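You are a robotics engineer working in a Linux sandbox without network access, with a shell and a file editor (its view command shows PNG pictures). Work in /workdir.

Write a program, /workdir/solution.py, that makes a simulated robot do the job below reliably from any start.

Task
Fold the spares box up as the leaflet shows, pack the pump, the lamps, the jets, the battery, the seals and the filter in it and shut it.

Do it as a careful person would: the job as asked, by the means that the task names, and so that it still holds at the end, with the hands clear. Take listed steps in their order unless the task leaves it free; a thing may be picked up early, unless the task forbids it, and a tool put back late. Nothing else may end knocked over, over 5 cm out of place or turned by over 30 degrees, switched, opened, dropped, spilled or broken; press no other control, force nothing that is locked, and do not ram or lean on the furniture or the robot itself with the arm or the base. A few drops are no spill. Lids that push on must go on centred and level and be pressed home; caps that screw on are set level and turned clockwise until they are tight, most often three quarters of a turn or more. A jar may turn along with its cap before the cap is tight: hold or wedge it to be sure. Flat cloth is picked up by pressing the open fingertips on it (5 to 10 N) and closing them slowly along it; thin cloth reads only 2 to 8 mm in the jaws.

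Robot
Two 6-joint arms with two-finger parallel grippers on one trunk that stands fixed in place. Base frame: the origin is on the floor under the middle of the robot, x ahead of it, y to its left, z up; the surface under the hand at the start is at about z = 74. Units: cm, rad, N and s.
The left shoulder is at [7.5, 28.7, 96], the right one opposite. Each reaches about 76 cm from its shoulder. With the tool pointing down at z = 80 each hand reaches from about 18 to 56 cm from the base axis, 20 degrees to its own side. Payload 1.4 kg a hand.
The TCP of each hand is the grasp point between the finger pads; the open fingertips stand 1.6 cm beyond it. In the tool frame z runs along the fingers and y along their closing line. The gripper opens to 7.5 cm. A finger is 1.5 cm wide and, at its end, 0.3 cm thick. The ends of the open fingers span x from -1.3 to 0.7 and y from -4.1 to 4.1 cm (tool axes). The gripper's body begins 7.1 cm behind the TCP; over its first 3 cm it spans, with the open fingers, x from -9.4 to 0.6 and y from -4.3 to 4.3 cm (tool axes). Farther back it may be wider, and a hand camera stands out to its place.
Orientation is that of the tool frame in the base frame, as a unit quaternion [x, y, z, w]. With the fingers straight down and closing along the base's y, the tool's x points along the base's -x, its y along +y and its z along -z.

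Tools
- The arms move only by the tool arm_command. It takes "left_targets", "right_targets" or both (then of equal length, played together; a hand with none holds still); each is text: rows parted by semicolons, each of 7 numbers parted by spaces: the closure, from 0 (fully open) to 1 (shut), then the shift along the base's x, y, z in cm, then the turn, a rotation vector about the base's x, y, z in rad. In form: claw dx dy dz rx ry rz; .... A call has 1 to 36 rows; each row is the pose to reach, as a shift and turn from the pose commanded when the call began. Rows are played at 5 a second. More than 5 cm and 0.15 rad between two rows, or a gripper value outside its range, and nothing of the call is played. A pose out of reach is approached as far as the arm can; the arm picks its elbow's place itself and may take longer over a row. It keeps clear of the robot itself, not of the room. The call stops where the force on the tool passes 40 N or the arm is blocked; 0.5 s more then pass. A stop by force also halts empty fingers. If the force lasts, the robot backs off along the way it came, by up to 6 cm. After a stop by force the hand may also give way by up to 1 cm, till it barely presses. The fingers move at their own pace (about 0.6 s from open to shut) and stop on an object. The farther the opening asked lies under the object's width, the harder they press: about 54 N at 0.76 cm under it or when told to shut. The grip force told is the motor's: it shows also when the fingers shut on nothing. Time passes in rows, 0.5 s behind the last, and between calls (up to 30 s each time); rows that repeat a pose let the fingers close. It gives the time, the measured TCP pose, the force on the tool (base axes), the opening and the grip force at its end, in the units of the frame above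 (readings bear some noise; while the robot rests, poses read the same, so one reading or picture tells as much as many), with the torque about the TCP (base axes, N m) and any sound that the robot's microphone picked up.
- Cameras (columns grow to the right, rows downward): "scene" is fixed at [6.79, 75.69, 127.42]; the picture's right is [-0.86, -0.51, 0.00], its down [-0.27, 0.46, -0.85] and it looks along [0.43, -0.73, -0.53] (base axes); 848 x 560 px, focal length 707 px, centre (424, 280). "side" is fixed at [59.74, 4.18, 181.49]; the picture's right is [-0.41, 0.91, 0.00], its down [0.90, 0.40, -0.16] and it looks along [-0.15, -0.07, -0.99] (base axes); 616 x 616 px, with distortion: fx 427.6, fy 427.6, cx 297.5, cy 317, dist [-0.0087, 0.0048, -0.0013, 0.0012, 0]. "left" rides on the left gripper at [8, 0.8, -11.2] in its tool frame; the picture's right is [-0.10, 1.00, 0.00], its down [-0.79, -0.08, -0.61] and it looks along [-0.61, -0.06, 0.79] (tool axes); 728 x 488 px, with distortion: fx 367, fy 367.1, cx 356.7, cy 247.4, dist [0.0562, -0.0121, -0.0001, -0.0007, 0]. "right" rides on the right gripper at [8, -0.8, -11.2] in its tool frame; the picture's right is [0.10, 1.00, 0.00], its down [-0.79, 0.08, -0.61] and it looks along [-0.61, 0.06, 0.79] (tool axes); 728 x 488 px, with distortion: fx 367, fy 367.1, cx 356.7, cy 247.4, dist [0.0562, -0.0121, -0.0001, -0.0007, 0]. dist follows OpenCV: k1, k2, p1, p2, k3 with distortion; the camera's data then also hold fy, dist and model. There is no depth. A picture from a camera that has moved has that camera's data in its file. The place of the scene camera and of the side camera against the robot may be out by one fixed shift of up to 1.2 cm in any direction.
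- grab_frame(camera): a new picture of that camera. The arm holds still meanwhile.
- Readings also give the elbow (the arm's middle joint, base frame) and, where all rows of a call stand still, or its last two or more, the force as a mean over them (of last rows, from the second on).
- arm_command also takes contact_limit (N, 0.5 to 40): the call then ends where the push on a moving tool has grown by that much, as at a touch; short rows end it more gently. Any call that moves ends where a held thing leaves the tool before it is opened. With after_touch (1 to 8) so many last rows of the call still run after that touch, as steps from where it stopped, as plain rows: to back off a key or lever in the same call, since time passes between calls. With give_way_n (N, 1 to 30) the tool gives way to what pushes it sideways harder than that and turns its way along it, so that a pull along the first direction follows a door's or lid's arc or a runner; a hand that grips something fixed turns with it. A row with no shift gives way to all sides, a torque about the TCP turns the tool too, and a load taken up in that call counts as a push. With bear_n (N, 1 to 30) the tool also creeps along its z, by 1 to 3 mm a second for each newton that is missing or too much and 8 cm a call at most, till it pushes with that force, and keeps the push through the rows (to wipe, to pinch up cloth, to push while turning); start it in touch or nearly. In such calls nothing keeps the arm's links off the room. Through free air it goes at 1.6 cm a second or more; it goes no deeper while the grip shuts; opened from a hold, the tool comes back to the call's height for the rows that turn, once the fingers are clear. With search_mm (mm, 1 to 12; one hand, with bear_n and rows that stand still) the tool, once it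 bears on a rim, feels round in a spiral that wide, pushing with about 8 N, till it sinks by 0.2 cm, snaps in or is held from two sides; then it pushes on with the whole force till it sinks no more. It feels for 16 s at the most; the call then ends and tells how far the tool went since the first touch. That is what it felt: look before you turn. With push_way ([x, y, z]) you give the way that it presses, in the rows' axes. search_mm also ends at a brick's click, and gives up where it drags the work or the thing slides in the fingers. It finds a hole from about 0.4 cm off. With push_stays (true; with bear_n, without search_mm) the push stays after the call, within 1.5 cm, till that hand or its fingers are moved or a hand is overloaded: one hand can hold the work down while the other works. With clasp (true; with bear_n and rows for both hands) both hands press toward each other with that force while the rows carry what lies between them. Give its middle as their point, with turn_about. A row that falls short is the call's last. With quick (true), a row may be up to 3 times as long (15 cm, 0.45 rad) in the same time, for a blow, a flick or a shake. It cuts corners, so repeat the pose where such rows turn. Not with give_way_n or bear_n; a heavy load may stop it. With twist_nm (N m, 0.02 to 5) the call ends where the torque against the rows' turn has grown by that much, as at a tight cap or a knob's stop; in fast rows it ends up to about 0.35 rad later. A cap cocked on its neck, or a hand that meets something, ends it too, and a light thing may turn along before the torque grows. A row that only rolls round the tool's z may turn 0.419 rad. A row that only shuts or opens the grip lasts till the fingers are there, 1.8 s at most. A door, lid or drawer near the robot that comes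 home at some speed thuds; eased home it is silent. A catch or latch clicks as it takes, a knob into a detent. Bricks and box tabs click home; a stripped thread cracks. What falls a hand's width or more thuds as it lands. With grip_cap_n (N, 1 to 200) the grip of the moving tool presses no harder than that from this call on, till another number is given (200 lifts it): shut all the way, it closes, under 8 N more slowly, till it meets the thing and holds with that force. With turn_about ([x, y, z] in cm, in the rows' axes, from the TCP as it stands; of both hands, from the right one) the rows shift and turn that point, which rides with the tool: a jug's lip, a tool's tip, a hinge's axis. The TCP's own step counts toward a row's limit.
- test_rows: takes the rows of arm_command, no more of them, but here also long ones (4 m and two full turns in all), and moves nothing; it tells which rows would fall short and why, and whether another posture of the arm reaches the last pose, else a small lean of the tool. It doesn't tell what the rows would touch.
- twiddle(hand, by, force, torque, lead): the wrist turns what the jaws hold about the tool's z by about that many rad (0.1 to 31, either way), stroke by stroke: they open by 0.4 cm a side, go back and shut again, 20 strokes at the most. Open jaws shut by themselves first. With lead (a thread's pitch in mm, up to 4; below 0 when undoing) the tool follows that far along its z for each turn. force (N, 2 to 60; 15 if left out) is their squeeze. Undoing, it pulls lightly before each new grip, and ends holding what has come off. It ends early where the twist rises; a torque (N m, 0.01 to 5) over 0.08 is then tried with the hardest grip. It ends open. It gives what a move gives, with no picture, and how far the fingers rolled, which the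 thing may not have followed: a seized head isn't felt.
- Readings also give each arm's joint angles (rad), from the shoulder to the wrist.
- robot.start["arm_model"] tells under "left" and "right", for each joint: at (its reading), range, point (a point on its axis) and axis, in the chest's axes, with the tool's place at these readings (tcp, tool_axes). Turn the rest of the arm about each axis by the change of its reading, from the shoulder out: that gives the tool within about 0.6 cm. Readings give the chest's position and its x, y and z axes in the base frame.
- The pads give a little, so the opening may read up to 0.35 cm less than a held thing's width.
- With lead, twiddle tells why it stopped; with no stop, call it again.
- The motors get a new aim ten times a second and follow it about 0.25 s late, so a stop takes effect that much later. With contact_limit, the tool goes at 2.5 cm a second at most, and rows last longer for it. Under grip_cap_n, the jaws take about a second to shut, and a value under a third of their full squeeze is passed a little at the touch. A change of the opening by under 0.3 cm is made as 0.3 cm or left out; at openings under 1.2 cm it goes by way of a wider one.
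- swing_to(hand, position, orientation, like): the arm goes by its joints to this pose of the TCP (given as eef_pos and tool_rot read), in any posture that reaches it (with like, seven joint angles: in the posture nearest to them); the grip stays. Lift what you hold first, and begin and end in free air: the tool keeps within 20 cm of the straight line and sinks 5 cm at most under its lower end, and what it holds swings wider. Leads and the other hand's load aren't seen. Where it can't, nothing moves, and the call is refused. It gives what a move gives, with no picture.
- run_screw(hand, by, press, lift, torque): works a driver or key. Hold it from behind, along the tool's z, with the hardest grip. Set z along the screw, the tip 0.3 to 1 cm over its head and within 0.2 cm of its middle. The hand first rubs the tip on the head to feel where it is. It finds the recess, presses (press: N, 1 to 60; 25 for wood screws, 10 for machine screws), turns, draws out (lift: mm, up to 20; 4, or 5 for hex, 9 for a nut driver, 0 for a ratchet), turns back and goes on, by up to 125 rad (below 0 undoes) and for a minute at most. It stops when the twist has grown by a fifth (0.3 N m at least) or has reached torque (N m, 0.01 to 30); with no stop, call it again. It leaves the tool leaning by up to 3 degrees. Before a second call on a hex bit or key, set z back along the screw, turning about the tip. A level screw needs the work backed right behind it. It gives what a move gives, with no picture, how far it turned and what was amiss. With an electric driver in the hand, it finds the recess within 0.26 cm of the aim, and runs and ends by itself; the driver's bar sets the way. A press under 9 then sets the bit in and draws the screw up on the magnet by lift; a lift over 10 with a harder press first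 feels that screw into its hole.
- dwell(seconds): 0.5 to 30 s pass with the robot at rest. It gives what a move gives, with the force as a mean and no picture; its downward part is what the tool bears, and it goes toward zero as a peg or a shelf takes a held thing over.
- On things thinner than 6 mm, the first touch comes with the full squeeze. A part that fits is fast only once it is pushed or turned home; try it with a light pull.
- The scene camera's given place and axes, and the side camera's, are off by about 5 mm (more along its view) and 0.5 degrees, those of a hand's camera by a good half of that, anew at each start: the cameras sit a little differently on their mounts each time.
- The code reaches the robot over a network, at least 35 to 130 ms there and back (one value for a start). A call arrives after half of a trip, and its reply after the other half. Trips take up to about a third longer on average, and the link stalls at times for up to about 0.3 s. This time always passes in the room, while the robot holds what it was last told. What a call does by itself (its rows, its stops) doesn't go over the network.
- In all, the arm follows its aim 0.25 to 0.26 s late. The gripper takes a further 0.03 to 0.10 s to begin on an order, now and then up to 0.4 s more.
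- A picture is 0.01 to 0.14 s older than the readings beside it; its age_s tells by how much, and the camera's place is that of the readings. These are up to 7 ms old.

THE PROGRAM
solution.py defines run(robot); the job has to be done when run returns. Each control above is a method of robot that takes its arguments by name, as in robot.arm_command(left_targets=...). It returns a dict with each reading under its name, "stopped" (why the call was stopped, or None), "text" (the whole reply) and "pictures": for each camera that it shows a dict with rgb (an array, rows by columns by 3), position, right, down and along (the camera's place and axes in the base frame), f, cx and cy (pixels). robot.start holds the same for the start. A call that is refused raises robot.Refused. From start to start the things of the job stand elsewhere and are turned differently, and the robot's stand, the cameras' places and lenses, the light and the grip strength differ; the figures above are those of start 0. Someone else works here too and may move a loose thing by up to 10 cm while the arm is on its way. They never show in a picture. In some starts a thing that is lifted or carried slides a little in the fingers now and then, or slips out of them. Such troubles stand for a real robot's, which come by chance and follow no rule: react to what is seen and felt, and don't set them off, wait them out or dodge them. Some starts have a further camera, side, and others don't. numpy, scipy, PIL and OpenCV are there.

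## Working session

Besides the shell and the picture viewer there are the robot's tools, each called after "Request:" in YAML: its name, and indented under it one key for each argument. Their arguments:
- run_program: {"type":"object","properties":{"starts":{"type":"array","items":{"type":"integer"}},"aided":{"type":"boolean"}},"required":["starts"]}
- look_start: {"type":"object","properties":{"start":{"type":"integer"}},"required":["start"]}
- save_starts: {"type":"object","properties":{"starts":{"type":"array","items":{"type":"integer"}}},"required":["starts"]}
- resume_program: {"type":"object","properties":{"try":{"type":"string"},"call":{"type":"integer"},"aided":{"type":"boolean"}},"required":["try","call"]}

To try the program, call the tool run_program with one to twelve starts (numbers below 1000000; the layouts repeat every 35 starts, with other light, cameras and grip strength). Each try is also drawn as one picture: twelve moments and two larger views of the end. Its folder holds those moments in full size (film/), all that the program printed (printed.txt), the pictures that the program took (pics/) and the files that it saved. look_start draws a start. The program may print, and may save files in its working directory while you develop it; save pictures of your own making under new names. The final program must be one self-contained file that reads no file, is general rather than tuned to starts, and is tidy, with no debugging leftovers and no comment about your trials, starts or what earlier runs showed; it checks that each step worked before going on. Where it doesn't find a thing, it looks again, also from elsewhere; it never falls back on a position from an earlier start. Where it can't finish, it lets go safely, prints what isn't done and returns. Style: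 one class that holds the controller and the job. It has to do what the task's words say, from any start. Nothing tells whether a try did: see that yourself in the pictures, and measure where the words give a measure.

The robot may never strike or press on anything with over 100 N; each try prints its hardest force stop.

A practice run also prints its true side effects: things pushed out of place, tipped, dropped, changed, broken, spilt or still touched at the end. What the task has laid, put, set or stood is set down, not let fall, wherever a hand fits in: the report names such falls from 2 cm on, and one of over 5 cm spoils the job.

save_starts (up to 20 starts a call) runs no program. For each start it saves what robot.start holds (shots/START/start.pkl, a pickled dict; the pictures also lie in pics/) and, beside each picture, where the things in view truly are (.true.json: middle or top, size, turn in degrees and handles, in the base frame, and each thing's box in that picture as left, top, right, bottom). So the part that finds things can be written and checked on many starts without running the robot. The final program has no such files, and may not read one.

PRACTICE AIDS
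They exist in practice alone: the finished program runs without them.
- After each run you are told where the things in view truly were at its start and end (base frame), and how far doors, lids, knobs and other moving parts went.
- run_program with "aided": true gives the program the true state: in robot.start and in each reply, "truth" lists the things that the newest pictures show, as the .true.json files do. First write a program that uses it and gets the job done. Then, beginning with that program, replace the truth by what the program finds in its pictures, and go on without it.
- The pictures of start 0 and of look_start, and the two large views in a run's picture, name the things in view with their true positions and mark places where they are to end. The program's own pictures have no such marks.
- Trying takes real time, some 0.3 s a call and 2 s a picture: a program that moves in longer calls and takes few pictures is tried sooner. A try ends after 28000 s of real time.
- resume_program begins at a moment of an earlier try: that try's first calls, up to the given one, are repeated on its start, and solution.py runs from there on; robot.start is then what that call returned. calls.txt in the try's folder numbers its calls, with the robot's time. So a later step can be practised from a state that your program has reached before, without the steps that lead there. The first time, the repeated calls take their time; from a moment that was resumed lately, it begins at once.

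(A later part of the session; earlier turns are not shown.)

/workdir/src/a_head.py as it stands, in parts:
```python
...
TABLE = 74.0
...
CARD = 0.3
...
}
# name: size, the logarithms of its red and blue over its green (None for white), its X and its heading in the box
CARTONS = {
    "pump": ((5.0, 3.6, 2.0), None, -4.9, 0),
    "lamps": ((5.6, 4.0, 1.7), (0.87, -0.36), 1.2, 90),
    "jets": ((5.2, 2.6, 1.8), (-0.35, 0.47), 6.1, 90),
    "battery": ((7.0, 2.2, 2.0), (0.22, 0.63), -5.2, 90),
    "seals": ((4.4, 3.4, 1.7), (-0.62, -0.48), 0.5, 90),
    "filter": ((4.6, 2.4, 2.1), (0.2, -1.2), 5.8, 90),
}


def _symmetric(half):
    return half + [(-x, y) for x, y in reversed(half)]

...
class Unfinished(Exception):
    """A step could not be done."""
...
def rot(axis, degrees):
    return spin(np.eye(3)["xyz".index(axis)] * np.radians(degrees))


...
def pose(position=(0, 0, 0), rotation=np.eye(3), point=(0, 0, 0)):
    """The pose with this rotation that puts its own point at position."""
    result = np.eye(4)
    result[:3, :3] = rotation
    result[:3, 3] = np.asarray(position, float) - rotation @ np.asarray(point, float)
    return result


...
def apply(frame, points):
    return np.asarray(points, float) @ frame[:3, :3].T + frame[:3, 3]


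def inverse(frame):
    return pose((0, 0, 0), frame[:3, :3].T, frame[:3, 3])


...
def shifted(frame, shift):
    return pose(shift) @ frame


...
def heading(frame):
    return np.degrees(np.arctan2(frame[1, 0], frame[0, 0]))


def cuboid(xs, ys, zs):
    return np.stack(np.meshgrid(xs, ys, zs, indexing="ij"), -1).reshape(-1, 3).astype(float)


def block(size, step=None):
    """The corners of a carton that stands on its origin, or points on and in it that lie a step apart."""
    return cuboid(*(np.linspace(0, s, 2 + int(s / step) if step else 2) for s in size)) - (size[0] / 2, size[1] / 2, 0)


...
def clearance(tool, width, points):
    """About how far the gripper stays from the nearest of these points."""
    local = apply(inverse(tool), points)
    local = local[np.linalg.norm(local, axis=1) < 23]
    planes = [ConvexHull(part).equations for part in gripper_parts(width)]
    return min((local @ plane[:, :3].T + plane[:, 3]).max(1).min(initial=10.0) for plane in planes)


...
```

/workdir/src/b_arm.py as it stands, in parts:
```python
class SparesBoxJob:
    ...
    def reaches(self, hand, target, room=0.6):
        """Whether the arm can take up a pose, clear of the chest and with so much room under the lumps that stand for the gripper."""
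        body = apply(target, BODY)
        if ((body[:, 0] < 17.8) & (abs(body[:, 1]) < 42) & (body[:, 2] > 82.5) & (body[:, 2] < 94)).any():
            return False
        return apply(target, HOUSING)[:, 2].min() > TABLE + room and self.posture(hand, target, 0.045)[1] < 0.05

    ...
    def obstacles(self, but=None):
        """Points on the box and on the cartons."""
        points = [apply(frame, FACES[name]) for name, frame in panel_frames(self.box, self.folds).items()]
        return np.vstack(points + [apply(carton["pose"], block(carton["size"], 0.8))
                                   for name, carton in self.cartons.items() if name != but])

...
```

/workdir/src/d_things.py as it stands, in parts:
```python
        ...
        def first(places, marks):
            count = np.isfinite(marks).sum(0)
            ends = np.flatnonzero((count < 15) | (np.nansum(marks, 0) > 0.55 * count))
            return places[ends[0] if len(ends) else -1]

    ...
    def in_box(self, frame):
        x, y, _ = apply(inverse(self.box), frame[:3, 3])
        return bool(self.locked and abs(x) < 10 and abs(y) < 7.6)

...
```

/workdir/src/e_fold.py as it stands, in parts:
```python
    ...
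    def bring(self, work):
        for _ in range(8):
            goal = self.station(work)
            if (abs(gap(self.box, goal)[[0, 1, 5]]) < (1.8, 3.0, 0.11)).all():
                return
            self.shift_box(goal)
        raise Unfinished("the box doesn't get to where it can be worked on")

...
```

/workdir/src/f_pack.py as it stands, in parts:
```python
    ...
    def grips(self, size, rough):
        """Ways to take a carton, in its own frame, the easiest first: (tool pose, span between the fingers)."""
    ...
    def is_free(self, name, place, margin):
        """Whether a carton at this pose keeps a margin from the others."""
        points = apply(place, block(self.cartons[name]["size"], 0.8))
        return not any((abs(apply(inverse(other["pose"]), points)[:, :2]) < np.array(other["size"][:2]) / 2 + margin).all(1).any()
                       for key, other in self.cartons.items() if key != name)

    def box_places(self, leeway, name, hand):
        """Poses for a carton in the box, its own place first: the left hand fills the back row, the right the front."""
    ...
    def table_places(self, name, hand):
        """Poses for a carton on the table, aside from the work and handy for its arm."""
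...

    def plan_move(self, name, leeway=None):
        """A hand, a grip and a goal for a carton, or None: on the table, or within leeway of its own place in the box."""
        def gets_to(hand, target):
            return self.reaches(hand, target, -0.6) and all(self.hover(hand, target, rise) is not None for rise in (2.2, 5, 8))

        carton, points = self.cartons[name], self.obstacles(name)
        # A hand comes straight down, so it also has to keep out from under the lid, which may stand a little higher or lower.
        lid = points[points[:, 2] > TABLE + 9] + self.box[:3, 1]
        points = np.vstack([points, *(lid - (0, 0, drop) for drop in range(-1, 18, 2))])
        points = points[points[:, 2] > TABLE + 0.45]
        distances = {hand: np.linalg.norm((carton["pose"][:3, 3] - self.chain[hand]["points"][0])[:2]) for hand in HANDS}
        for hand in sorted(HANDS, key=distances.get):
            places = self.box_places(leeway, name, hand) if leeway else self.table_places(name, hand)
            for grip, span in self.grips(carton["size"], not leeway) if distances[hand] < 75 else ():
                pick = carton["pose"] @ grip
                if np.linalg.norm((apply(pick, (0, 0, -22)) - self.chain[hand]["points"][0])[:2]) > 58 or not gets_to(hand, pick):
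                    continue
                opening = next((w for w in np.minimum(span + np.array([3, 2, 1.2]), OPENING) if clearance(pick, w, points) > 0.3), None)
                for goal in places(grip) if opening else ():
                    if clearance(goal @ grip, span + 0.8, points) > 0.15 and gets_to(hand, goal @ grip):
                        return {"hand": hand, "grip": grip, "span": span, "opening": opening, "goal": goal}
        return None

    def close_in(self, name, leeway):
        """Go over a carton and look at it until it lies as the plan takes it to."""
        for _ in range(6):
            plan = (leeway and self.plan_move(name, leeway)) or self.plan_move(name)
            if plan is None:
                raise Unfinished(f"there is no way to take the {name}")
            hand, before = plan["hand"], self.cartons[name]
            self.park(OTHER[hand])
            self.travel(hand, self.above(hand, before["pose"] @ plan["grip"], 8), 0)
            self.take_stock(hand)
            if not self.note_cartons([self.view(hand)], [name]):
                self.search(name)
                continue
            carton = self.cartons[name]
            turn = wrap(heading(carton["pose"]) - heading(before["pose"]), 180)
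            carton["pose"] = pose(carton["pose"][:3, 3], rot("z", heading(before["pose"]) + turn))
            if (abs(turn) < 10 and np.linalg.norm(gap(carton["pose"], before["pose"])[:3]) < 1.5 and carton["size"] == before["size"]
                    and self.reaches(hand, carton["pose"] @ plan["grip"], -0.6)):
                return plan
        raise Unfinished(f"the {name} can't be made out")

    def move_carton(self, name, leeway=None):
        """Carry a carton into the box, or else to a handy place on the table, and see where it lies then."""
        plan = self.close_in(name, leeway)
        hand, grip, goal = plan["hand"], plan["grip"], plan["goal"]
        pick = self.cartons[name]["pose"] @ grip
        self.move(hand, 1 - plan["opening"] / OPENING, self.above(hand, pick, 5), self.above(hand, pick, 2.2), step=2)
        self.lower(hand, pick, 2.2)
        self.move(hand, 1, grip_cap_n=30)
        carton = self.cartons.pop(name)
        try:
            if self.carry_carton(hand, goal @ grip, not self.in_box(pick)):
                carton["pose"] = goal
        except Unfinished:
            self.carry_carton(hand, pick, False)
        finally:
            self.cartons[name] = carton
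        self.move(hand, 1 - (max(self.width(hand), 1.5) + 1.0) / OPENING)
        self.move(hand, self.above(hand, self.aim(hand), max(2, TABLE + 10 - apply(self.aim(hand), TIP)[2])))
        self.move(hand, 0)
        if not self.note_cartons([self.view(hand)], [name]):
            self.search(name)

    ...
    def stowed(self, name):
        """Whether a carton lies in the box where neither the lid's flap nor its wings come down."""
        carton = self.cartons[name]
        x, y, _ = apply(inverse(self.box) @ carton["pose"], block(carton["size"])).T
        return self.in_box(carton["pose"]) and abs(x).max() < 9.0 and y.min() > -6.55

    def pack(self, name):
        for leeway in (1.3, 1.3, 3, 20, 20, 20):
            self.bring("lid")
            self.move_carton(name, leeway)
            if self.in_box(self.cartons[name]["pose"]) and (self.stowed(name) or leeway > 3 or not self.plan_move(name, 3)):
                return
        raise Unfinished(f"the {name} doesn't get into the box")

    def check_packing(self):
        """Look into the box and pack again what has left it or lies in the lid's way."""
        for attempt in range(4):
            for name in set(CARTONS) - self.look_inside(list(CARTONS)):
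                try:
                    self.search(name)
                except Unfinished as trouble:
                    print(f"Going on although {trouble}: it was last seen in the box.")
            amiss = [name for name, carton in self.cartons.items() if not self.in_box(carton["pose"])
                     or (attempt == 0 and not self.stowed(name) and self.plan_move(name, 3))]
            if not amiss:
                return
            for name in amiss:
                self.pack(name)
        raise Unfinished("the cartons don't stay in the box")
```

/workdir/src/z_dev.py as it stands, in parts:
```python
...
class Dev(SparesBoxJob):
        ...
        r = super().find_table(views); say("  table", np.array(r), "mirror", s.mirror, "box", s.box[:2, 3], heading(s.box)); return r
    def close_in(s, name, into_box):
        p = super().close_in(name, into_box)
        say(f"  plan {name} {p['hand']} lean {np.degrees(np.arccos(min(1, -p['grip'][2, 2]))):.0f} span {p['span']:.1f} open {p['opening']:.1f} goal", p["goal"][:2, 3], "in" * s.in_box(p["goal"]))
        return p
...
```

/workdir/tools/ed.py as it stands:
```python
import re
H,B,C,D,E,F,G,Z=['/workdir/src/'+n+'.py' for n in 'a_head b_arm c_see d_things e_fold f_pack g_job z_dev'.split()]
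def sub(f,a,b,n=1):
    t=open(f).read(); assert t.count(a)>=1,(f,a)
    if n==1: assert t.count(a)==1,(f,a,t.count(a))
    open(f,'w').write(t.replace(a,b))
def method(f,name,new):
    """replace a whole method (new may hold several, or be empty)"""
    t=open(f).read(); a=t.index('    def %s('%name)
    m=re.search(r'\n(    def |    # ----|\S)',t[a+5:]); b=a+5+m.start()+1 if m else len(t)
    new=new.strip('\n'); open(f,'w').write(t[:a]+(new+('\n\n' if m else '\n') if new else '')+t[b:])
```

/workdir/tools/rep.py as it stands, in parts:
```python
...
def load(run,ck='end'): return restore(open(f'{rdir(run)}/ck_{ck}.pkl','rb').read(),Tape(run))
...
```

```bash
cd /workdir && cat > tmp/p2.py <<'EOF'
import sys
sys.path.insert(0,'/workdir/tools')
from rep import *
import time
def dbg(s,name,hand,leeway):
    carton, points = s.cartons[name], s.obstacles(name)
    lid = points[points[:, 2] > TABLE + 9] + s.box[:3, 1]
    points = np.vstack([points, *(lid - (0, 0, drop) for drop in range(-1, 18, 2))])
    points = points[points[:, 2] > TABLE + 0.45]
    places=s.box_places(leeway,name,hand)
    print(name,hand,[apply(inverse(s.box),p[:3,3])[:2].round(1).tolist() for p in places(None)[::2]])
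    for grip,span in s.grips(carton['size'],False)[:24]:
        pick=carton['pose']@grip
        r=s.reaches(hand,pick,-0.6)
        out=[]
        for goal in places(grip):
            c=clearance(goal@grip,span+0.8,points); out.append(f"{c:.1f}"+('R' if s.reaches(hand,goal@grip,-0.6) else '-'))
        print('  lean %.0f span %.1f'%(np.degrees(np.arccos(min(1,-grip[2,2]))),span),r,*out)
s=load('132.110','end')
dbg(s,'filter','right',20)
t=time.time();print(s.plan_move('filter',20),time.time()-t)
EOF
python3 tmp/p2.py
```

```text
filter right [[6.2, 4.3]]
  lean 0 span 2.4 False -0.4- -0.1-
  lean 0 span 2.4 True -0.1- -0.4-
  lean 10 span 2.4 False -0.4R -0.0-
  lean 10 span 2.4 True -0.0- -0.4R
  lean 12 span 2.4 False -0.7- -0.1-
  lean 12 span 2.4 True -0.1- -0.7-
  lean 20 span 2.4 False -0.0R -0.0-
  lean 20 span 2.4 True -0.0- -0.0R
  lean 22 span 2.4 False -0.9- -0.4-
  lean 22 span 2.4 False -0.4- -0.9-
  lean 0 span 4.6 True -0.6- -0.6-
  lean 0 span 4.6 True -0.6- -0.6-
  lean 30 span 2.4 False -0.0R -1.1-
  lean 30 span 2.4 True -1.1- -0.0R
  lean 32 span 2.4 False -1.1- -0.8-
  lean 32 span 2.4 False -0.8- -1.1-
  lean 10 span 4.6 True -0.6- -0.7R
  lean 10 span 4.6 True -0.7R -0.6-
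  lean 12 span 4.6 True -0.6- -0.6-
  lean 12 span 4.6 True -0.6- -0.6-
  lean 39 span 2.4 False -0.0R -1.2-
  lean 39 span 2.4 True -1.2- -0.0R
  lean 42 span 2.4 False -2.2- -1.4-
  lean 42 span 2.4 False -1.4- -2.2-
None 0.7398457527160645
```

```bash
cd /workdir && mkdir -p old/ctx19a && cp src/*.py old/ctx19a/ && cat > tmp/e1.py <<'EOF'
import sys
sys.path.insert(0,'/workdir/tools')
from ed import *
sub(H,'''    "filter": ((4.6, 2.4, 2.1), (0.2, -1.2), 5.8, 90),
}
''','''    "filter": ((4.6, 2.4, 2.1), (0.2, -1.2), 5.8, 90),
}
# Where a carton may go in the box, the best first: how far from its own place, and how high over the floor
# it is released. The height is for a gap that takes the carton but not the fingers beside it.
BERTHS = ((1.3, 0), (3, 0), (3, 1.7), (20, 0), (20, 1.7))
''')
method(F,'box_places','''
    def box_places(self, berth, name, hand):
        """Poses for a carton in the box, its own place first: the left hand fills the back row, the right the front."""
        (leeway, height), (lane, turn) = berth, CARTONS[name][2:]
        half = block(self.cartons[name]["size"])[-1, :2][::-1 if turn else 1]
        low, high = (-8.2, -5.5) + half, (8.2, 6.6) - half
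        own = np.array([lane, (high if hand == "left" else low)[1], CARD + height])
        spots = cuboid(np.linspace(low[0], high[0], 15), np.linspace(low[1], high[1], 6), own[2:])
        spots = sorted([*spots, *(own + cuboid((0, -0.4, 0.4), (0, -0.4, 0.4), (0,)))], key=lambda spot: np.linalg.norm(spot - own))
        places = [self.box @ pose(spot, rot("z", turn)) for spot in spots if np.linalg.norm(spot - own) < leeway]
        places = [place for place in places if self.is_free(name, place, 0.3)][:12]
        return lambda grip: [place @ pose(rotation=rot("z", flip)) for place in places for flip in (0, 180)]
''')
sub(F,'''    def plan_move(self, name, leeway=None):
        """A hand, a grip and a goal for a carton, or None: on the table, or within leeway of its own place in the box."""''','''    def plan_move(self, name, berth=None):
        """A hand, a grip and a goal for a carton, or None: at this berth in the box, or without one on the table."""''')
sub(F,'places = self.box_places(leeway, name, hand) if leeway else self.table_places(name, hand)','places = self.box_places(berth, name, hand) if berth else self.table_places(name, hand)')
sub(F,'self.grips(carton["size"], not leeway)','self.grips(carton["size"], not berth)')
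sub(F,'''    def close_in(self, name, leeway):''','''    def close_in(self, name, berths):''')
sub(F,'''            plan = (leeway and self.plan_move(name, leeway)) or self.plan_move(name)
''','''            plan = next(filter(None, (self.plan_move(name, berth) for berth in (*berths, None))), None)
''')
sub(F,'''    def move_carton(self, name, leeway=None):
        """Carry a carton into the box, or else to a handy place on the table, and see where it lies then."""
        plan = self.close_in(name, leeway)''','''    def move_carton(self, name, berths=()):
        """Carry a carton to one of these berths, or else to a handy place on the table, and see where it lies then."""
        plan = self.close_in(name, berths)''')
method(F,'pack','''
    def pack(self, name):
        for choice in (1, 3, 5, 5, 5, 5):
            self.bring("lid")
            self.move_carton(name, BERTHS[:choice])
            if self.in_box(self.cartons[name]["pose"]) and (self.stowed(name) or not self.plan_move(name, BERTHS[1])):
                return
        if not self.in_box(self.cartons[name]["pose"]):
            raise Unfinished(f"the {name} doesn't get into the box")
''')
sub(F,'and self.plan_move(name, 3))]','and self.plan_move(name, BERTHS[1]))]')
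EOF
python3 tmp/e1.py; grep -n leeway src/*.py
cat > tmp/p3.py <<'EOF'
import sys
sys.path.insert(0,'/workdir/tools')
from rep import *
import time
def show(s,name):
    for b in BERTHS:
        t=time.time();p=s.plan_move(name,b)
        print(name,b,p and (p['hand'],'lean %.0f'%np.degrees(np.arccos(min(1,-p['grip'][2,2]))),p['span'],apply(inverse(s.box),p['goal'][:3,3])),'%.1fs'%(time.time()-t))
s=load('132.110','end');show(s,'filter')
s=load('132.110',16);j=load('132.110',15).cartons['jets'];s.cartons['jets']=j;show(s,'jets')
EOF
python3 tmp/p3.py
```

```text
src/f_pack.py:29:        (leeway, height), (lane, turn) = berth, CARTONS[name][2:]
src/f_pack.py:35:        places = [self.box @ pose(spot, rot("z", turn)) for spot in spots if np.linalg.norm(spot - own) < leeway]
filter (1.3, 0) None 0.5s
filter (3, 0) None 0.5s
filter (3, 1.7) None 0.5s
filter (20, 0) None 0.8s
filter (20, 1.7) ('right', 'lean 10', np.float64(2.4), array([7. , 4.3, 2. ])) 0.1s
jets (1.3, 0) None 1.2s
jets (3, 0) ('left', 'lean 20', np.float64(5.2), array([6.9 , 2.62, 0.3 ])) 0.8s
jets (3, 1.7) ('left', 'lean 0', np.float64(2.6), array([6.5, 4. , 2. ])) 0.0s
jets (20, 0) ('left', 'lean 10', np.float64(2.6), array([ 5.91, -2.9 ,  0.3 ])) 0.2s
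jets (20, 1.7) ('left', 'lean 0', np.float64(2.6), array([6.5, 4. , 2. ])) 0.1s
```

```bash
cd /workdir && nproc && cat > tmp/p4.py <<'EOF'
import sys
sys.path.insert(0,'/workdir/tools')
from rep import *
import time, collections
from multiprocessing import Pool
RUNS=[r.split('start')[-1] for r in sorted(glob.glob('/workdir/runs/132_*'))]
def one(seed):
    rng=np.random.default_rng(seed); run=RUNS[seed%len(RUNS)]
    s=load('132.'+run,13); sig=(0.3,0.6,0.9)[seed//len(RUNS)%3]; out=[]
    for name in CARTONS:
        ok=False
        for choice in (1,3,5,5,5,5):
            k,plan=next(((k,p) for k,p in ((k,s.plan_move(name,b)) for k,b in enumerate((*BERTHS[:choice],None))) if p),(None,None))
            if plan is None: out.append(name[:2]+'!none');break
            g=plan['goal']; g=shifted(g,(0,0,0)); 
            if s.in_box(g):
                g[2,3]=TABLE+CARD
                for _ in range(30):
                    h=pose(g[:3,3]+np.r_[rng.normal(0,sig,2),0],rot('z',heading(g)+rng.normal(0,sig*7)))
                    if s.is_free(name,h,0.0):break
                s.cartons[name]['pose']=h
                out.append(name[:2]+str(k))
                if s.stowed(name) or not s.plan_move(name,BERTHS[1]): ok=True;break
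            else:
                s.cartons[name]['pose']=g; out.append(name[:2]+'>T')
        if not ok and not s.in_box(s.cartons[name]['pose']): out.append('FAIL')
    return run,sig,' '.join(out)
with Pool(4) as p:
    for r in p.imap(one,range(72)): print(*r,flush=True)
EOF
time OMP_NUM_THREADS=1 python3 tmp/p4.py
```

```text
2
106 0.3 pu0 la0 je0 ba0 se0 fi0
107 0.3 pu0 la0 je0 ba0 se>T se0 fi0
109 0.3 pu0 la0 je>T je0 ba0 se0 fi0
110 0.3 pu0 la0 je0 ba0 se0 fi0
112 0.3 pu>T pu0 la0 je0 ba0 se0 fi0
113 0.3 pu0 la0 je0 ba0 se0 fi0
115 0.3 pu>T pu0 la0 je0 ba0 se>T se0 fi0
116 0.3 pu0 la0 je0 ba0 se0 fi0
118 0.3 pu0 la0 je0 ba>T ba0 se0 fi0
120 0.3 pu0 la0 je0 ba0 se0 fi0
121 0.3 pu0 la0 je0 ba0 se0 fi0
126 0.3 pu0 la0 je>T je0 ba>T ba0 se0 fi>T fi>T fi3
106 0.6 pu0 la0 je0 ba0 se0 fi0
107 0.6 pu0 la0 je0 ba>T ba>T ba3 se>T se1 fi0
109 0.6 pu0 la0 je>T je0 ba0 se0 fi0
110 0.6 pu0 la0 je0 ba0 se0 fi0
112 0.6 pu>T pu0 la0 je0 ba0 se0 fi0
113 0.6 pu0 la0 je0 ba0 ba0 se0 fi0
115 0.6 pu>T pu0 la0 je0 ba0 se>T se0 fi0
116 0.6 pu0 la0 je0 ba0 se0 fi0
118 0.6 pu0 la0 je0 ba>T ba0 se0 fi0
120 0.6 pu0 la0 je>T je1 ba0 se0 fi0
121 0.6 pu0 la0 je0 ba0 se0 fi0
126 0.6 pu0 la0 je>T je1 ba>T ba0 se0 fi>T fi>T fi3
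106 0.9 pu0 la0 je0 ba0 se0 fi0
107 0.9 pu0 la0 je>T je1 je0 ba0 se>T se0 fi>T fi2
109 0.9 pu0 pu0 la0 je>T je0 ba0 se0 fi0
110 0.9 pu0 la0 je0 ba0 se0 fi0
112 0.9 pu>T pu0 la0 je0 ba0 se0 se0 fi0 fi0
113 0.9 pu0 la0 je0 ba0 se0 se0 fi0
115 0.9 pu>T pu0 la0 je>T je1 ba0 se>T se0 fi0
116 0.9 pu0 la0 je0 ba0 se0 fi0
118 0.9 pu0 la0 je>T je0 je1 je1 ba>T ba0 se0 fi0
120 0.9 pu0 la0 je0 ba0 se0 se0 se0 se0 se0 fi0
121 0.9 pu0 la0 je0 ba>T ba>T ba3 se>T se1 fi0
126 0.9 pu0 la0 je>T je0 ba>T ba0 se0 fi>T fi>T fi3
106 0.3 pu0 la0 je0 ba0 se0 fi0
107 0.3 pu0 la0 je0 ba0 se>T se0 fi0
109 0.3 pu0 la0 je>T je0 ba0 se0 fi0
110 0.3 pu0 la0 je0 ba0 se0 fi0
112 0.3 pu>T pu0 la0 je0 ba0 se0 fi0
113 0.3 pu0 la0 je0 ba0 se0 fi0
115 0.3 pu>T pu0 la0 je0 ba0 se>T se0 fi0
116 0.3 pu0 la0 je0 ba0 se0 fi0
118 0.3 pu0 la0 je>T je0 ba>T ba0 se0 fi0
120 0.3 pu0 la0 je0 ba0 se0 fi0
121 0.3 pu0 la0 je0 ba0 se0 fi0
126 0.3 pu0 la0 je>T je0 ba>T ba0 se0 fi>T fi>T fi3
106 0.6 pu0 la0 je>T je0 ba0 se0 fi0
107 0.6 pu0 la0 je0 ba0 se>T se0 fi0
109 0.6 pu0 la0 je>T je0 ba0 se0 fi0
110 0.6 pu0 la0 je0 ba0 se0 fi0
112 0.6 pu>T pu0 la0 je0 ba0 se0 se0 fi0
113 0.6 pu0 la0 je0 ba0 se0 fi0
115 0.6 pu>T pu0 la0 je>T je1 ba0 se>T se0 se0 fi0
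116 0.6 pu0 la0 je>T je1 je1 je1 ba>T ba>T ba>T ba>T ba>T ba>T FAIL se0 fi0
118 0.6 pu0 la0 je>T je0 ba>T ba0 se0 fi0
120 0.6 pu0 la0 je0 ba0 se0 fi0
121 0.6 pu0 la0 je0 ba0 se0 fi0
126 0.6 pu0 la0 je>T je0 ba>T ba0 se0 fi>T fi>T fi3
106 0.9 pu0 la0 je0 ba0 se0 fi0
107 0.9 pu0 la0 je0 ba0 se>T se0 fi0
109 0.9 pu0 la0 je>T je0 ba>T ba>T ba>T ba>T ba>T ba>T FAIL se0 fi0
110 0.9 pu0 la0 je0 ba0 se0 fi0
112 0.9 pu>T pu0 la0 je0 ba0 se0 fi0
113 0.9 pu0 la0 je0 ba0 se0 fi0
115 0.9 pu>T pu0 la0 je0 ba0 se>T se0 fi0
116 0.9 pu0 la0 je0 ba0 se0 se0 fi0
118 0.9 pu0 la0 je>T je0 ba>T ba0 se0 fi0
120 0.9 pu0 la0 je>T je1 ba0 se0 fi0
121 0.9 pu0 la0 je0 ba0 se0 fi0
126 0.9 pu0 la0 je>T je0 ba>T ba0 se0 fi>T fi>T fi3
real	1m12.404s
user	2m21.222s
sys	0m0.494s
```

```bash
cd /workdir && cat > tmp/e2.py <<'EOF'
import sys
sys.path.insert(0,'/workdir/tools')
from ed import *
sub(H,'''# name: size, the logarithms of its red and blue over its green (None for white), its X and its heading in the box
CARTONS = {
    "pump": ((5.0, 3.6, 2.0), None, -4.9, 0),
    "lamps": ((5.6, 4.0, 1.7), (0.87, -0.36), 1.2, 90),
    "jets": ((5.2, 2.6, 1.8), (-0.35, 0.47), 6.1, 90),
    "battery": ((7.0, 2.2, 2.0), (0.22, 0.63), -5.2, 90),
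    "seals": ((4.4, 3.4, 1.7), (-0.62, -0.48), 0.5, 90),
    "filter": ((4.6, 2.4, 2.1), (0.2, -1.2), 5.8, 90),
}''','''# name: size, the logarithms of its red and blue over its green (None for white), its place and its heading in the box
CARTONS = {
    "pump": ((5.0, 3.6, 2.0), None, (-4.9, 4.8), 0),
    "lamps": ((5.6, 4.0, 1.7), (0.87, -0.36), (1.2, 3.8), 90),
    "jets": ((5.2, 2.6, 1.8), (-0.35, 0.47), (6.1, 4.0), 90),
    "battery": ((7.0, 2.2, 2.0), (0.22, 0.63), (-5.2, -2.0), 90),
    "seals": ((4.4, 3.4, 1.7), (-0.62, -0.48), (0.5, -3.3), 90),
    "filter": ((4.6, 2.4, 2.1), (0.2, -1.2), (5.8, -3.2), 90),
}''')
method(F,'box_places','''
    def box_places(self, name, leeway, height):
        """Free poses for a carton in the box, the nearest to its own place and heading first."""
        own, turn = CARTONS[name][2:]
        options = [(np.linalg.norm(shift), own + shift[:2], turn) for shift in cuboid((0, -0.4, 0.4), (0, -0.4, 0.4), (0,))]
        for angle in (0, 90):
            half = block(self.cartons[name]["size"])[-1, :2][::-1 if angle else 1]
            low, high = (-8.2, -5.5) + half, (8.2, 6.6) - half
            spots = cuboid(np.linspace(low[0], high[0], 15), np.linspace(low[1], high[1], 6), (0,))[:, :2]
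            options += [(np.linalg.norm(spot - own) + 3 * (angle != turn), spot, angle) for spot in spots]
        places = [self.box @ pose((*spot, CARD + height), rot("z", angle))
                  for cost, spot, angle in sorted(options, key=lambda option: option[0]) if cost < leeway]
        places = [place for place in places if self.is_free(name, place, 0.3)][:12]
        return lambda grip: [place @ pose(rotation=rot("z", flip)) for place in places for flip in (0, 180)]
''')
sub(F,'self.box_places(berth, name, hand)','self.box_places(name, *berth)')
EOF
python3 tmp/e2.py
sed -i "s/RUNS=.*/RUNS=[r.split('\/')[-1].replace('_start','.') for n in (127,129,132) for r in sorted(glob.glob('\/workdir\/runs\/%d_*'%n)) if os.path.exists(r+'\/ck_13.pkl')]/; s/load('132.'+run,13)/load(run,13)/; s/range(72)/range(3*len(RUNS))/; s/Pool(4)/Pool(2)/" tmp/p4.py
time OMP_NUM_THREADS=1 python3 tmp/p4.py
```

```text
127.102 0.3 pu0 la0 je>T je0 ba0 se0 fi>T fi0
127.70 0.3 pu0 la>T la0 je0 ba0 se0 fi0
127.72 0.3 pu0 la0 je0 ba0 se>T se0 fi0
127.73 0.3 pu>T pu0 la0 je0 ba0 se0 fi0
127.74 0.3 pu0 la0 je>T je0 ba0 se0 fi0
127.75 0.3 pu0 la0 je0 ba0 se0 fi0
127.76 0.3 pu0 la0 je0 ba0 se0 fi0
127.77 0.3 pu>T pu0 la0 je0 ba0 se0 fi0
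127.78 0.3 pu0 la0 je0 ba0 se0 fi0
127.79 0.3 pu0 la0 je0 ba0 se0 fi0
127.80 0.3 pu>T pu0 la0 je0 ba0 se0 fi0
127.86 0.3 pu0 la0 je0 ba0 se0 fi0
129.102 0.3 pu0 la0 je>T je0 ba0 se0 fi>T fi0
129.73 0.3 pu>T pu0 la0 je0 ba0 se0 fi0
129.76 0.3 pu0 la0 je0 ba0 se0 fi0
129.78 0.3 pu0 la0 je0 ba0 se0 fi0
129.80 0.3 pu>T pu0 la0 je0 ba0 se0 fi0
129.81 0.3 pu0 la>T la0 je0 ba0 se0 fi0
129.82 0.3 pu0 la0 je0 ba>T ba2 se0 fi>T fi0
129.83 0.3 pu0 la0 je0 ba>T ba0 se0 fi0
129.85 0.3 pu0 la0 je0 ba0 se0 fi0
129.87 0.3 pu0 la0 je0 ba0 se0 fi0
129.88 0.3 pu0 la0 je0 ba0 se0 fi0
132.106 0.3 pu0 la0 je0 ba0 se0 fi0
132.107 0.3 pu0 la0 je0 ba0 se>T se0 fi0
132.109 0.3 pu0 la0 je>T je0 ba0 se0 fi0
132.110 0.3 pu0 la0 je0 ba0 se0 fi0
132.112 0.3 pu>T pu0 la0 je0 ba0 se0 fi0
132.113 0.3 pu0 la0 je0 ba0 se0 fi0
132.115 0.3 pu>T pu0 la0 je0 ba0 se>T se0 fi0
132.116 0.3 pu0 la0 je0 ba0 se0 fi0
132.118 0.3 pu0 la0 je0 ba>T ba0 se0 fi0
132.120 0.3 pu0 la0 je0 ba0 se0 fi0
132.121 0.3 pu0 la0 je0 ba0 se0 fi0
132.126 0.3 pu0 la0 je>T je0 ba>T ba0 se0 fi0
127.102 0.6 pu0 la0 je>T je0 ba0 se0 fi>T fi0
127.70 0.6 pu0 la>T la0 je0 ba0 se0 fi0
127.72 0.6 pu0 la0 je0 ba0 se>T se0 fi0
127.73 0.6 pu>T pu0 la0 je0 ba0 se0 se0 fi0
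127.74 0.6 pu0 la0 je>T je0 ba0 se0 se0 fi0
127.75 0.6 pu0 la0 je0 ba0 se0 fi0
127.76 0.6 pu0 la0 je0 ba0 se0 fi0
127.77 0.6 pu>T pu0 la0 je0 ba0 se0 fi0
127.78 0.6 pu0 la0 je0 ba0 se0 fi0
127.79 0.6 pu0 la0 je>T je1 ba0 se0 fi0
127.80 0.6 pu>T pu0 la0 je0 ba0 se0 fi0
127.86 0.6 pu0 la0 je0 ba0 se0 fi0
129.102 0.6 pu0 la0 je>T je0 ba0 se0 fi>T fi0
129.73 0.6 pu>T pu0 la0 je0 ba0 se0 fi0
129.76 0.6 pu0 la0 je0 ba0 se0 fi0
129.78 0.6 pu0 la0 je0 ba0 se0 fi0
129.80 0.6 pu>T pu0 la0 je0 ba0 se0 fi0
129.81 0.6 pu0 la>T la0 je0 ba0 se0 se0 fi0
129.82 0.6 pu0 la0 je0 ba>T ba2 se0 fi>T fi0
129.83 0.6 pu0 la0 je>T je1 ba>T ba0 se0 fi0
129.85 0.6 pu0 la0 je0 ba>T ba>T ba3 se>T se1 fi>T fi2
129.87 0.6 pu0 la0 je0 ba0 se0 fi0
129.88 0.6 pu0 la0 je0 ba0 se0 fi0
132.106 0.6 pu0 la0 je0 ba0 se0 fi0
132.107 0.6 pu0 la0 je0 ba0 se>T se0 fi0
132.109 0.6 pu0 la0 je>T je0 ba0 se0 fi0
132.110 0.6 pu0 la0 je0 ba0 se0 fi>T fi0
132.112 0.6 pu>T pu0 la0 je0 ba0 se0 fi0
132.113 0.6 pu0 la0 je0 ba0 se0 fi0
132.115 0.6 pu>T pu0 la0 je0 ba0 se>T se0 fi0
132.116 0.6 pu0 la0 je0 ba0 se0 fi0
132.118 0.6 pu0 la0 je0 ba>T ba0 se0 fi0
132.120 0.6 pu0 la0 je0 ba0 se0 fi0
132.121 0.6 pu0 la0 je0 ba0 se0 fi0
132.126 0.6 pu0 la0 je>T je0 ba>T ba0 se0 fi0
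127.102 0.9 pu0 la0 je>T je0 ba0 se0 fi>T fi0
127.70 0.9 pu0 la>T la0 je0 ba0 se0 fi0
127.72 0.9 pu0 la0 je0 ba0 se>T se0 fi0
127.73 0.9 pu>T pu0 la0 je0 ba0 ba0 se0 fi0
127.74 0.9 pu0 la0 je>T je0 ba0 se0 fi0 fi0
127.75 0.9 pu0 la0 je0 ba0 se0 fi0
127.76 0.9 pu0 la0 je0 ba0 se0 fi0
127.77 0.9 pu>T pu0 la0 je0 ba0 se0 fi0
127.78 0.9 pu0 la0 je0 ba0 se0 fi0
127.79 0.9 pu0 la0 je0 ba0 se0 se0 fi0
127.80 0.9 pu>T pu0 la0 je0 ba0 se0 fi0
127.86 0.9 pu0 la0 je0 ba0 se0 se0 fi0
129.102 0.9 pu0 la0 je>T je0 je0 ba0 se0 fi>T fi0
129.73 0.9 pu>T pu0 la0 je0 ba0 se0 fi0
129.76 0.9 pu0 la0 je0 ba0 se0 fi0
129.78 0.9 pu0 la0 je0 ba0 se0 fi0
129.80 0.9 pu>T pu0 la0 je0 ba0 se0 fi0
129.81 0.9 pu0 la>T la0 je>T je1 ba0 se0 fi0
129.82 0.9 pu0 la0 je0 ba>T ba2 ba0 se0 fi>T fi0
129.83 0.9 pu0 la0 je0 ba>T ba0 se0 fi0 fi0
129.85 0.9 pu0 la0 je0 je0 ba0 se0 fi0 fi0
129.87 0.9 pu0 la0 je0 ba0 se0 fi0
129.88 0.9 pu0 pu0 la0 je0 ba0 se0 fi0
132.106 0.9 pu0 la0 je0 ba0 ba0 ba0 se0 fi0
132.107 0.9 pu0 la0 je0 ba0 ba0 se>T se0 fi0
132.109 0.9 pu0 la0 je>T je0 ba0 se0 fi0
132.110 0.9 pu0 la0 je0 ba0 se0 fi0
132.112 0.9 pu>T pu0 la0 je0 ba0 se0 se0 fi0
132.113 0.9 pu0 la0 je0 ba0 se0 fi0
132.115 0.9 pu>T pu0 la0 je0 ba0 se>T se0 se0 fi0
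132.116 0.9 pu0 la0 je0 ba0 se0 se0 fi0
132.118 0.9 pu0 la0 je>T je0 je0 ba>T ba>T ba3 se0 fi0
132.120 0.9 pu0 la0 je0 ba0 se0 fi0
132.121 0.9 pu0 la0 je>T je1 ba>T ba>T ba3 se>T se2 fi>T fi2
132.126 0.9 pu0 la0 je>T je0 je0 ba>T ba0 se0 fi0
real	1m9.971s
user	2m12.830s
sys	0m0.390s
```

```bash
cd /workdir && python3 tools/sum.py 129 | grep -A1 "start82" | grep -o "| 13@.*" ; python3 tools/sum.py 129 132 127| grep -o "^# [0-9_a-z]*\|| 13@.*| 19" | paste - - | cut -c1-220; cat > tmp/p5.py <<'EOF'
import sys
sys.path.insert(0,'/workdir/tools')
from rep import *
s=load('129.82',16)
print(s.box[:2,3],heading(s.box))
for n,c in s.cartons.items(): print(n,c['pose'][:2,3],heading(c['pose']),apply(inverse(s.box),c['pose'][:3,3]))
name='battery'
for _ in range(2):
  for b in (*BERTHS,None):
    p=s.plan_move(name,b)
    print(name,b,p and (p['hand'],'lean %.0f'%np.degrees(np.arccos(min(1,-p['grip'][2,2]))),p['span'],p['goal'][:2,3],apply(inverse(s.box),p['goal'][:3,3])))
  s.cartons[name]['pose']=p['goal']
EOF
python3 tmp/p5.py
```

```text
| 13@530: pu | 14@547: la | 15@571: je | 16@586: ba | 17@605: se | 18@626: fi | 19@642: | 20@647: D U | 21@689:
| 13@616: pu | 14@635: la | 15@653: je>T je | 16@684: ba>T ba | 17@717: se | 18@734: fi | 19@752: | 20@757: D U | 21@799:
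# 129_start102	| 13@591: pu | 14@608: la | 15@626: s? je>T je | 16@676: ba | 17@693: se | 18@709: fi>T fi | 19
# 129_start73	| 13@522: pu>T pu | 14@562: la | 15@578: je | 16@594: ba | 17@612: se se | 18@638: fi | 19
# 129_start76	| 13@595: pu | 14@613: la | 15@628: je | 16@648: ba | 17@664: se | 18@683: fi | 19
# 129_start78	| 13@582: pu | 14@605: la | 15@625: je | 16@644: ba | 17@661: se | 18@675: fi fi | 19
# 129_start80	| 13@519: pu>T pu | 14@547: la | 15@564: je | 16@584: ba ba | 17@610: se | 18@626: fi | 19
# 129_start81	| 13@596: pu | 14@612: la>T la | 15@645: je | 16@662: ba | 17@678: se | 18@693: fi | 19
# 129_start82	| 13@530: pu | 14@547: la | 15@571: je | 16@586: ba | 17@605: se | 18@626: fi | 19
# 129_start83	| 13@616: pu | 14@635: la | 15@653: je>T je | 16@684: ba>T ba | 17@717: se | 18@734: fi | 19
# 129_start84	# 129_start85
| 13@584: pu | 14@599: la | 15@613: je | 16@629: ba | 17@645: se | 18@663: fi | 19	# 129_start87
| 13@501: pu | 14@519: la | 15@537: je | 16@554: ba | 17@574: se | 18@592: fi | 19	# 129_start88
| 13@513: pu | 14@529: la | 15@549: je | 16@565: ba | 17@585: se | 18@601: fi | 19	# 132_start106
| 13@560: pu | 14@576: cy la | 15@605: cy je | 16@635: ba | 17@656: se | 18@672: fi | 19	# 132_start107
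| 13@506: pu | 14@522: cy la | 15@555: cy je | 16@583: ba | 17@601: se>T se | 18@629: fi | 19	# 132_start109
| 13@513: pu | 14@534: la | 15@550: je>T je | 16@582: ba | 17@598: se | 18@615: fi | 19	# 132_start110
# 132_start112	| 13@468: pu>T s? pu | 14@508: la | 15@525: je | 16@546: ba | 17@564: se | 18@586: fi | 19
# 132_start113	| 13@588: pu | 14@607: la | 15@623: je | 16@640: ba | 17@657: se | 18@674: fi | 19
# 132_start115	| 13@523: pu>T pu | 14@555: cy la | 15@584: cy je | 16@617: ba | 17@634: se>T se | 18@663: fi | 19
# 132_start116	| 13@533: pu | 14@553: la>T la | 15@588: cy je w | 16@621: cy ba | 17@649: se | 18@665: fi | 19
# 132_start118	| 13@584: pu pu | 14@615: la | 15@631: je>T je | 16@662: ba>T ba | 17@694: se | 18@709: fi | 19
# 132_start120	| 13@552: pu | 14@568: la | 15@584: je | 16@601: ba>T ba | 17@634: se | 18@650: fi | 19
# 132_start121	| 13@531: pu | 14@549: cy la | 15@580: cy je | 16@610: ba | 17@626: se | 18@644: fi | 19
# 132_start126	| 13@557: pu | 14@579: cy la | 15@610: cy je>T je | 16@650: ba>T ba | 17@681: se | 18@698: fi>T fi>T fi>T fi | 19
# 127_start102	| 13@589: pu | 14@607: la | 15@624: je>T je (thud) je | 16@673: ba | 17@690: se | 18@704: fi>T fi | 19
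# 127_start70	| 13@518: pu | 14@536: la>T la | 15@565: je | 16@580: ba | 17@596: se | 18@610: fi fi | 19
# 127_start72	| 13@528: pu | 14@549: la | 15@570: je | 16@590: ba | 17@605: se>T se | 18@631: fi | 19
# 127_start73	| 13@532: pu>T s? pu | 14@578: la | 15@596: je | 16@612: ba | 17@630: se | 18@645: fi | 19
# 127_start74	| 13@510: pu | 14@528: la | 15@546: je>T je | 16@577: ba | 17@593: se | 18@607: fi | 19
# 127_start75	| 13@513: pu | 14@534: la | 15@552: je | 16@570: ba | 17@587: se | 18@603: fi | 19
# 127_start76	| 13@530: pu | 14@545: la | 15@566: je | 16@582: ba | 17@597: se | 18@616: fi | 19
# 127_start77	| 13@551: pu>T pu | 14@578: la | 15@592: je je | 16@618: ba | 17@638: se | 18@655: fi | 19
# 127_start78	| 13@820: pu | 14@839: la | 15@856: je | 16@872: ba | 17@888: se | 18@905: fi | 19
# 127_start79	| 13@566: pu | 14@586: la | 15@601: je | 16@616: ba | 17@637: se | 18@652: fi | 19
# 127_start80	| 13@696: pu>T pu | 14@726: la | 15@741: je | 16@758: ba | 17@775: se>T se | 18@806: fi | 19
# 127_start86	| 13@579: pu pu | 14@606: la | 15@623: je | 16@643: ba | 17@658: se | 18@673: fi | 19
[39.76 -0.33] -4.426962752404882
filter [68.72 27.34] 95.25810086241957 [26.73 29.82  0.  ]
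battery [28.56 42.31] 27.61352987881371 [-14.46  41.64   0.  ]
seals [44.88 42.67] 15.987454007890985 [ 1.78 43.26  0.  ]
pump [34.3  -3.05] 175.74641178261973 [-5.23 -3.14  0.3 ]
lamps [40.89 -2.92] 84.7634103890931 [ 1.33 -2.49  0.3 ]
jets [45.79 -3.77] 86.76577823011797 [ 6.28 -2.96  0.3 ]
battery (1.3, 0) None
battery (3, 0) None
battery (3, 1.7) None
battery (20, 0) ('left', 'lean 0', np.float64(2.2), array([34.94,  3.15]), array([-5.07,  3.1 ,  0.3 ]))
battery (20, 1.7) ('left', 'lean 0', np.float64(2.2), array([34.94,  3.15]), array([-5.07,  3.1 ,  2.  ]))
battery None ('left', 'lean 0', np.float64(2.2), array([28.5, 42.3]), array([-14.52,  41.63,   0.  ]))
battery (1.3, 0) None
battery (3, 0) None
battery (3, 1.7) None
battery (20, 0) ('left', 'lean 0', np.float64(2.2), array([34.94,  3.15]), array([-5.07,  3.1 ,  0.3 ]))
battery (20, 1.7) ('left', 'lean 0', np.float64(2.2), array([34.94,  3.15]), array([-5.07,  3.1 ,  2.  ]))
battery None ('left', 'lean 0', np.float64(2.2), array([28.5, 42.3]), array([-14.52,  41.63,   0.  ]))
```

```bash
cd /workdir && cat > tmp/e3.py <<'EOF'
import sys
sys.path.insert(0,'/workdir/tools')
from ed import *
sub(H,'''its place and its heading in the box
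CARTONS = {
    "pump": ((5.0, 3.6, 2.0), None, (-4.9, 4.8), 0),
    "lamps": ((5.6, 4.0, 1.7), (0.87, -0.36), (1.2, 3.8), 90),
    "jets": ((5.2, 2.6, 1.8), (-0.35, 0.47), (6.1, 4.0), 90),
    "battery": ((7.0, 2.2, 2.0), (0.22, 0.63), (-5.2, -2.0), 90),
    "seals": ((4.4, 3.4, 1.7), (-0.62, -0.48), (0.5, -3.3), 90),
    "filter": ((4.6, 2.4, 2.1), (0.2, -1.2), (5.8, -3.2), 90),
}''','''its X and its heading in the box
CARTONS = {
    "pump": ((5.0, 3.6, 2.0), None, -4.9, 0),
    "lamps": ((5.6, 4.0, 1.7), (0.87, -0.36), 1.2, 90),
    "jets": ((5.2, 2.6, 1.8), (-0.35, 0.47), 6.1, 90),
    "battery": ((7.0, 2.2, 2.0), (0.22, 0.63), -5.2, 90),
    "seals": ((4.4, 3.4, 1.7), (-0.62, -0.48), 0.5, 90),
    "filter": ((4.6, 2.4, 2.1), (0.2, -1.2), 5.8, 90),
}''')
method(F,'box_places','''
    def own_place(self, name, hand):
        """X and Y for a carton: the left hand fills the back row and the right the front, unless that end of its lane is taken."""
        lane, turn = CARTONS[name][2:]
        others = [apply(inverse(self.box), other["pose"][:3, 3]) for key, other in self.cartons.items()
                  if key != name and self.in_box(other["pose"])]
        at_back = next((y < 0.5 for x, y, _ in others if abs(x - lane) < 2.5), hand == "left")
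        half = self.cartons[name]["size"][0 if turn else 1] / 2
        return np.array([lane, 6.6 - half if at_back else half - 5.5])

    def box_places(self, name, hand, leeway, height):
        """Free poses for a carton in the box, the nearest to its own place and heading first."""
        own, turn = self.own_place(name, hand), CARTONS[name][3]
        options = [(np.linalg.norm(shift), own + shift[:2], turn) for shift in cuboid((0, -0.4, 0.4), (0, -0.4, 0.4), (0,))]
        for angle in (0, 90):
            half = block(self.cartons[name]["size"])[-1, :2][::-1 if angle else 1]
            low, high = (-8.2, -5.5) + half, (8.2, 6.6) - half
            spots = cuboid(np.linspace(low[0], high[0], 15), np.linspace(low[1], high[1], 6), (0,))[:, :2]
            options += [(np.linalg.norm(spot - own) + 3 * (angle != turn), spot, angle) for spot in spots]
        places = [self.box @ pose((*spot, CARD + height), rot("z", angle))
                  for cost, spot, angle in sorted(options, key=lambda option: option[0]) if cost < leeway]
        places = [place for place in places if self.is_free(name, place, 0.3)][:12]
        return lambda grip: [place @ pose(rotation=rot("z", flip)) for place in places for flip in (0, 180)]
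''')
sub(F,'self.box_places(name, *berth)','self.box_places(name, hand, *berth)')
EOF
python3 tmp/e3.py
sed -i "s/range(3\*len(RUNS))/range(6*len(RUNS))/" tmp/p4.py
time OMP_NUM_THREADS=1 python3 tmp/p4.py > tmp/p4.txt; head -35 tmp/p4.txt; echo; grep -c . tmp/p4.txt; grep "[234] \|[234]$\|FAIL\|none" tmp/p4.txt | grep "[a-z][234]\|FAIL\|none"
```

```text
127.102 0.3 pu0 la0 je>T je0 ba0 se0 fi>T fi0
127.70 0.3 pu0 la>T la0 je0 ba0 se0 fi0
127.72 0.3 pu0 la0 je0 ba0 se>T se0 fi0
127.73 0.3 pu>T pu0 la0 je0 ba0 se0 fi0
127.74 0.3 pu0 la0 je>T je0 ba0 se0 fi0
127.75 0.3 pu0 la0 je0 ba0 se0 fi0
127.76 0.3 pu0 la0 je0 ba0 se0 fi0
127.77 0.3 pu>T pu0 la0 je0 ba0 se0 fi0
127.78 0.3 pu0 la0 je0 ba0 se0 fi0
127.79 0.3 pu0 la0 je0 ba0 se0 fi0
127.80 0.3 pu>T pu0 la0 je0 ba0 se0 fi0
127.86 0.3 pu0 la0 je0 ba0 se0 fi0
129.102 0.3 pu0 la0 je>T je0 ba0 se0 fi>T fi0
129.73 0.3 pu>T pu0 la0 je0 ba0 se0 fi0
129.76 0.3 pu0 la0 je0 ba0 se0 fi0
129.78 0.3 pu0 la0 je0 ba0 se0 fi0
129.80 0.3 pu>T pu0 la0 je0 ba0 se0 fi0
129.81 0.3 pu0 la>T la0 je0 ba0 se0 fi0
129.82 0.3 pu0 la0 je0 ba0 se0 fi>T fi0
129.83 0.3 pu0 la0 je0 ba>T ba0 se0 fi0
129.85 0.3 pu0 la0 je0 ba0 se0 fi0
129.87 0.3 pu0 la0 je0 ba0 se0 fi0
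129.88 0.3 pu0 la0 je0 ba0 se0 fi0
132.106 0.3 pu0 la0 je0 ba0 se0 fi0
132.107 0.3 pu0 la0 je0 ba0 se>T se0 fi0
132.109 0.3 pu0 la0 je>T je0 ba0 se0 fi0
132.110 0.3 pu0 la0 je0 ba0 se0 fi0
132.112 0.3 pu>T pu0 la0 je0 ba0 se0 fi0
132.113 0.3 pu0 la0 je0 ba0 se0 fi0
132.115 0.3 pu>T pu0 la0 je0 ba0 se>T se0 fi0
132.116 0.3 pu0 la0 je0 ba0 se0 fi0
132.118 0.3 pu0 la0 je0 ba>T ba0 se0 fi0
132.120 0.3 pu0 la0 je0 ba0 se0 fi0
132.121 0.3 pu0 la0 je0 ba0 se0 fi0
132.126 0.3 pu0 la0 je>T je0 ba>T ba0 se0 fi0

210
129.85 0.6 pu0 la0 je0 ba>T ba>T ba3 se>T se1 fi>T fi2
132.121 0.9 pu0 la0 je>T je1 ba>T ba>T ba3 se>T se2 fi>T fi2
127.72 0.6 pu0 la0 je0 ba>T ba>T ba3 se>T se0 fi0
127.70 0.9 pu0 la>T la0 je>T je1 ba0 se0 se0 se0 fi>T fi>T fi3
127.73 0.9 pu>T pu0 la0 je0 ba0 ba0 se0 fi>T fi>T fi3
127.76 0.9 pu0 la0 je0 ba>T ba>T ba3 se>T se1 fi0
132.113 0.9 pu0 la0 je>T je2 ba0 se0 fi0
132.115 0.9 pu>T pu0 la0 je>T je1 ba0 se>T se0 fi>T fi>T fi3
132.120 0.9 pu0 la0 je0 ba>T ba>T ba3 se>T se1 fi0
132.121 0.9 pu0 la0 je0 ba>T ba>T ba3 se0 se0 fi0
real	2m6.245s
user	4m9.274s
sys	0m0.588s
```

```bash
cd /workdir
sed -i 's/def close_in(s, name, into_box):/def close_in(s, name, berths):/; s/p = super().close_in(name, into_box)/p = super().close_in(name, berths)/' src/z_dev.py
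python3 tools/build.py - 132.110:18
```

```text
resume runs/132_start110 call 693
2270 lines
```

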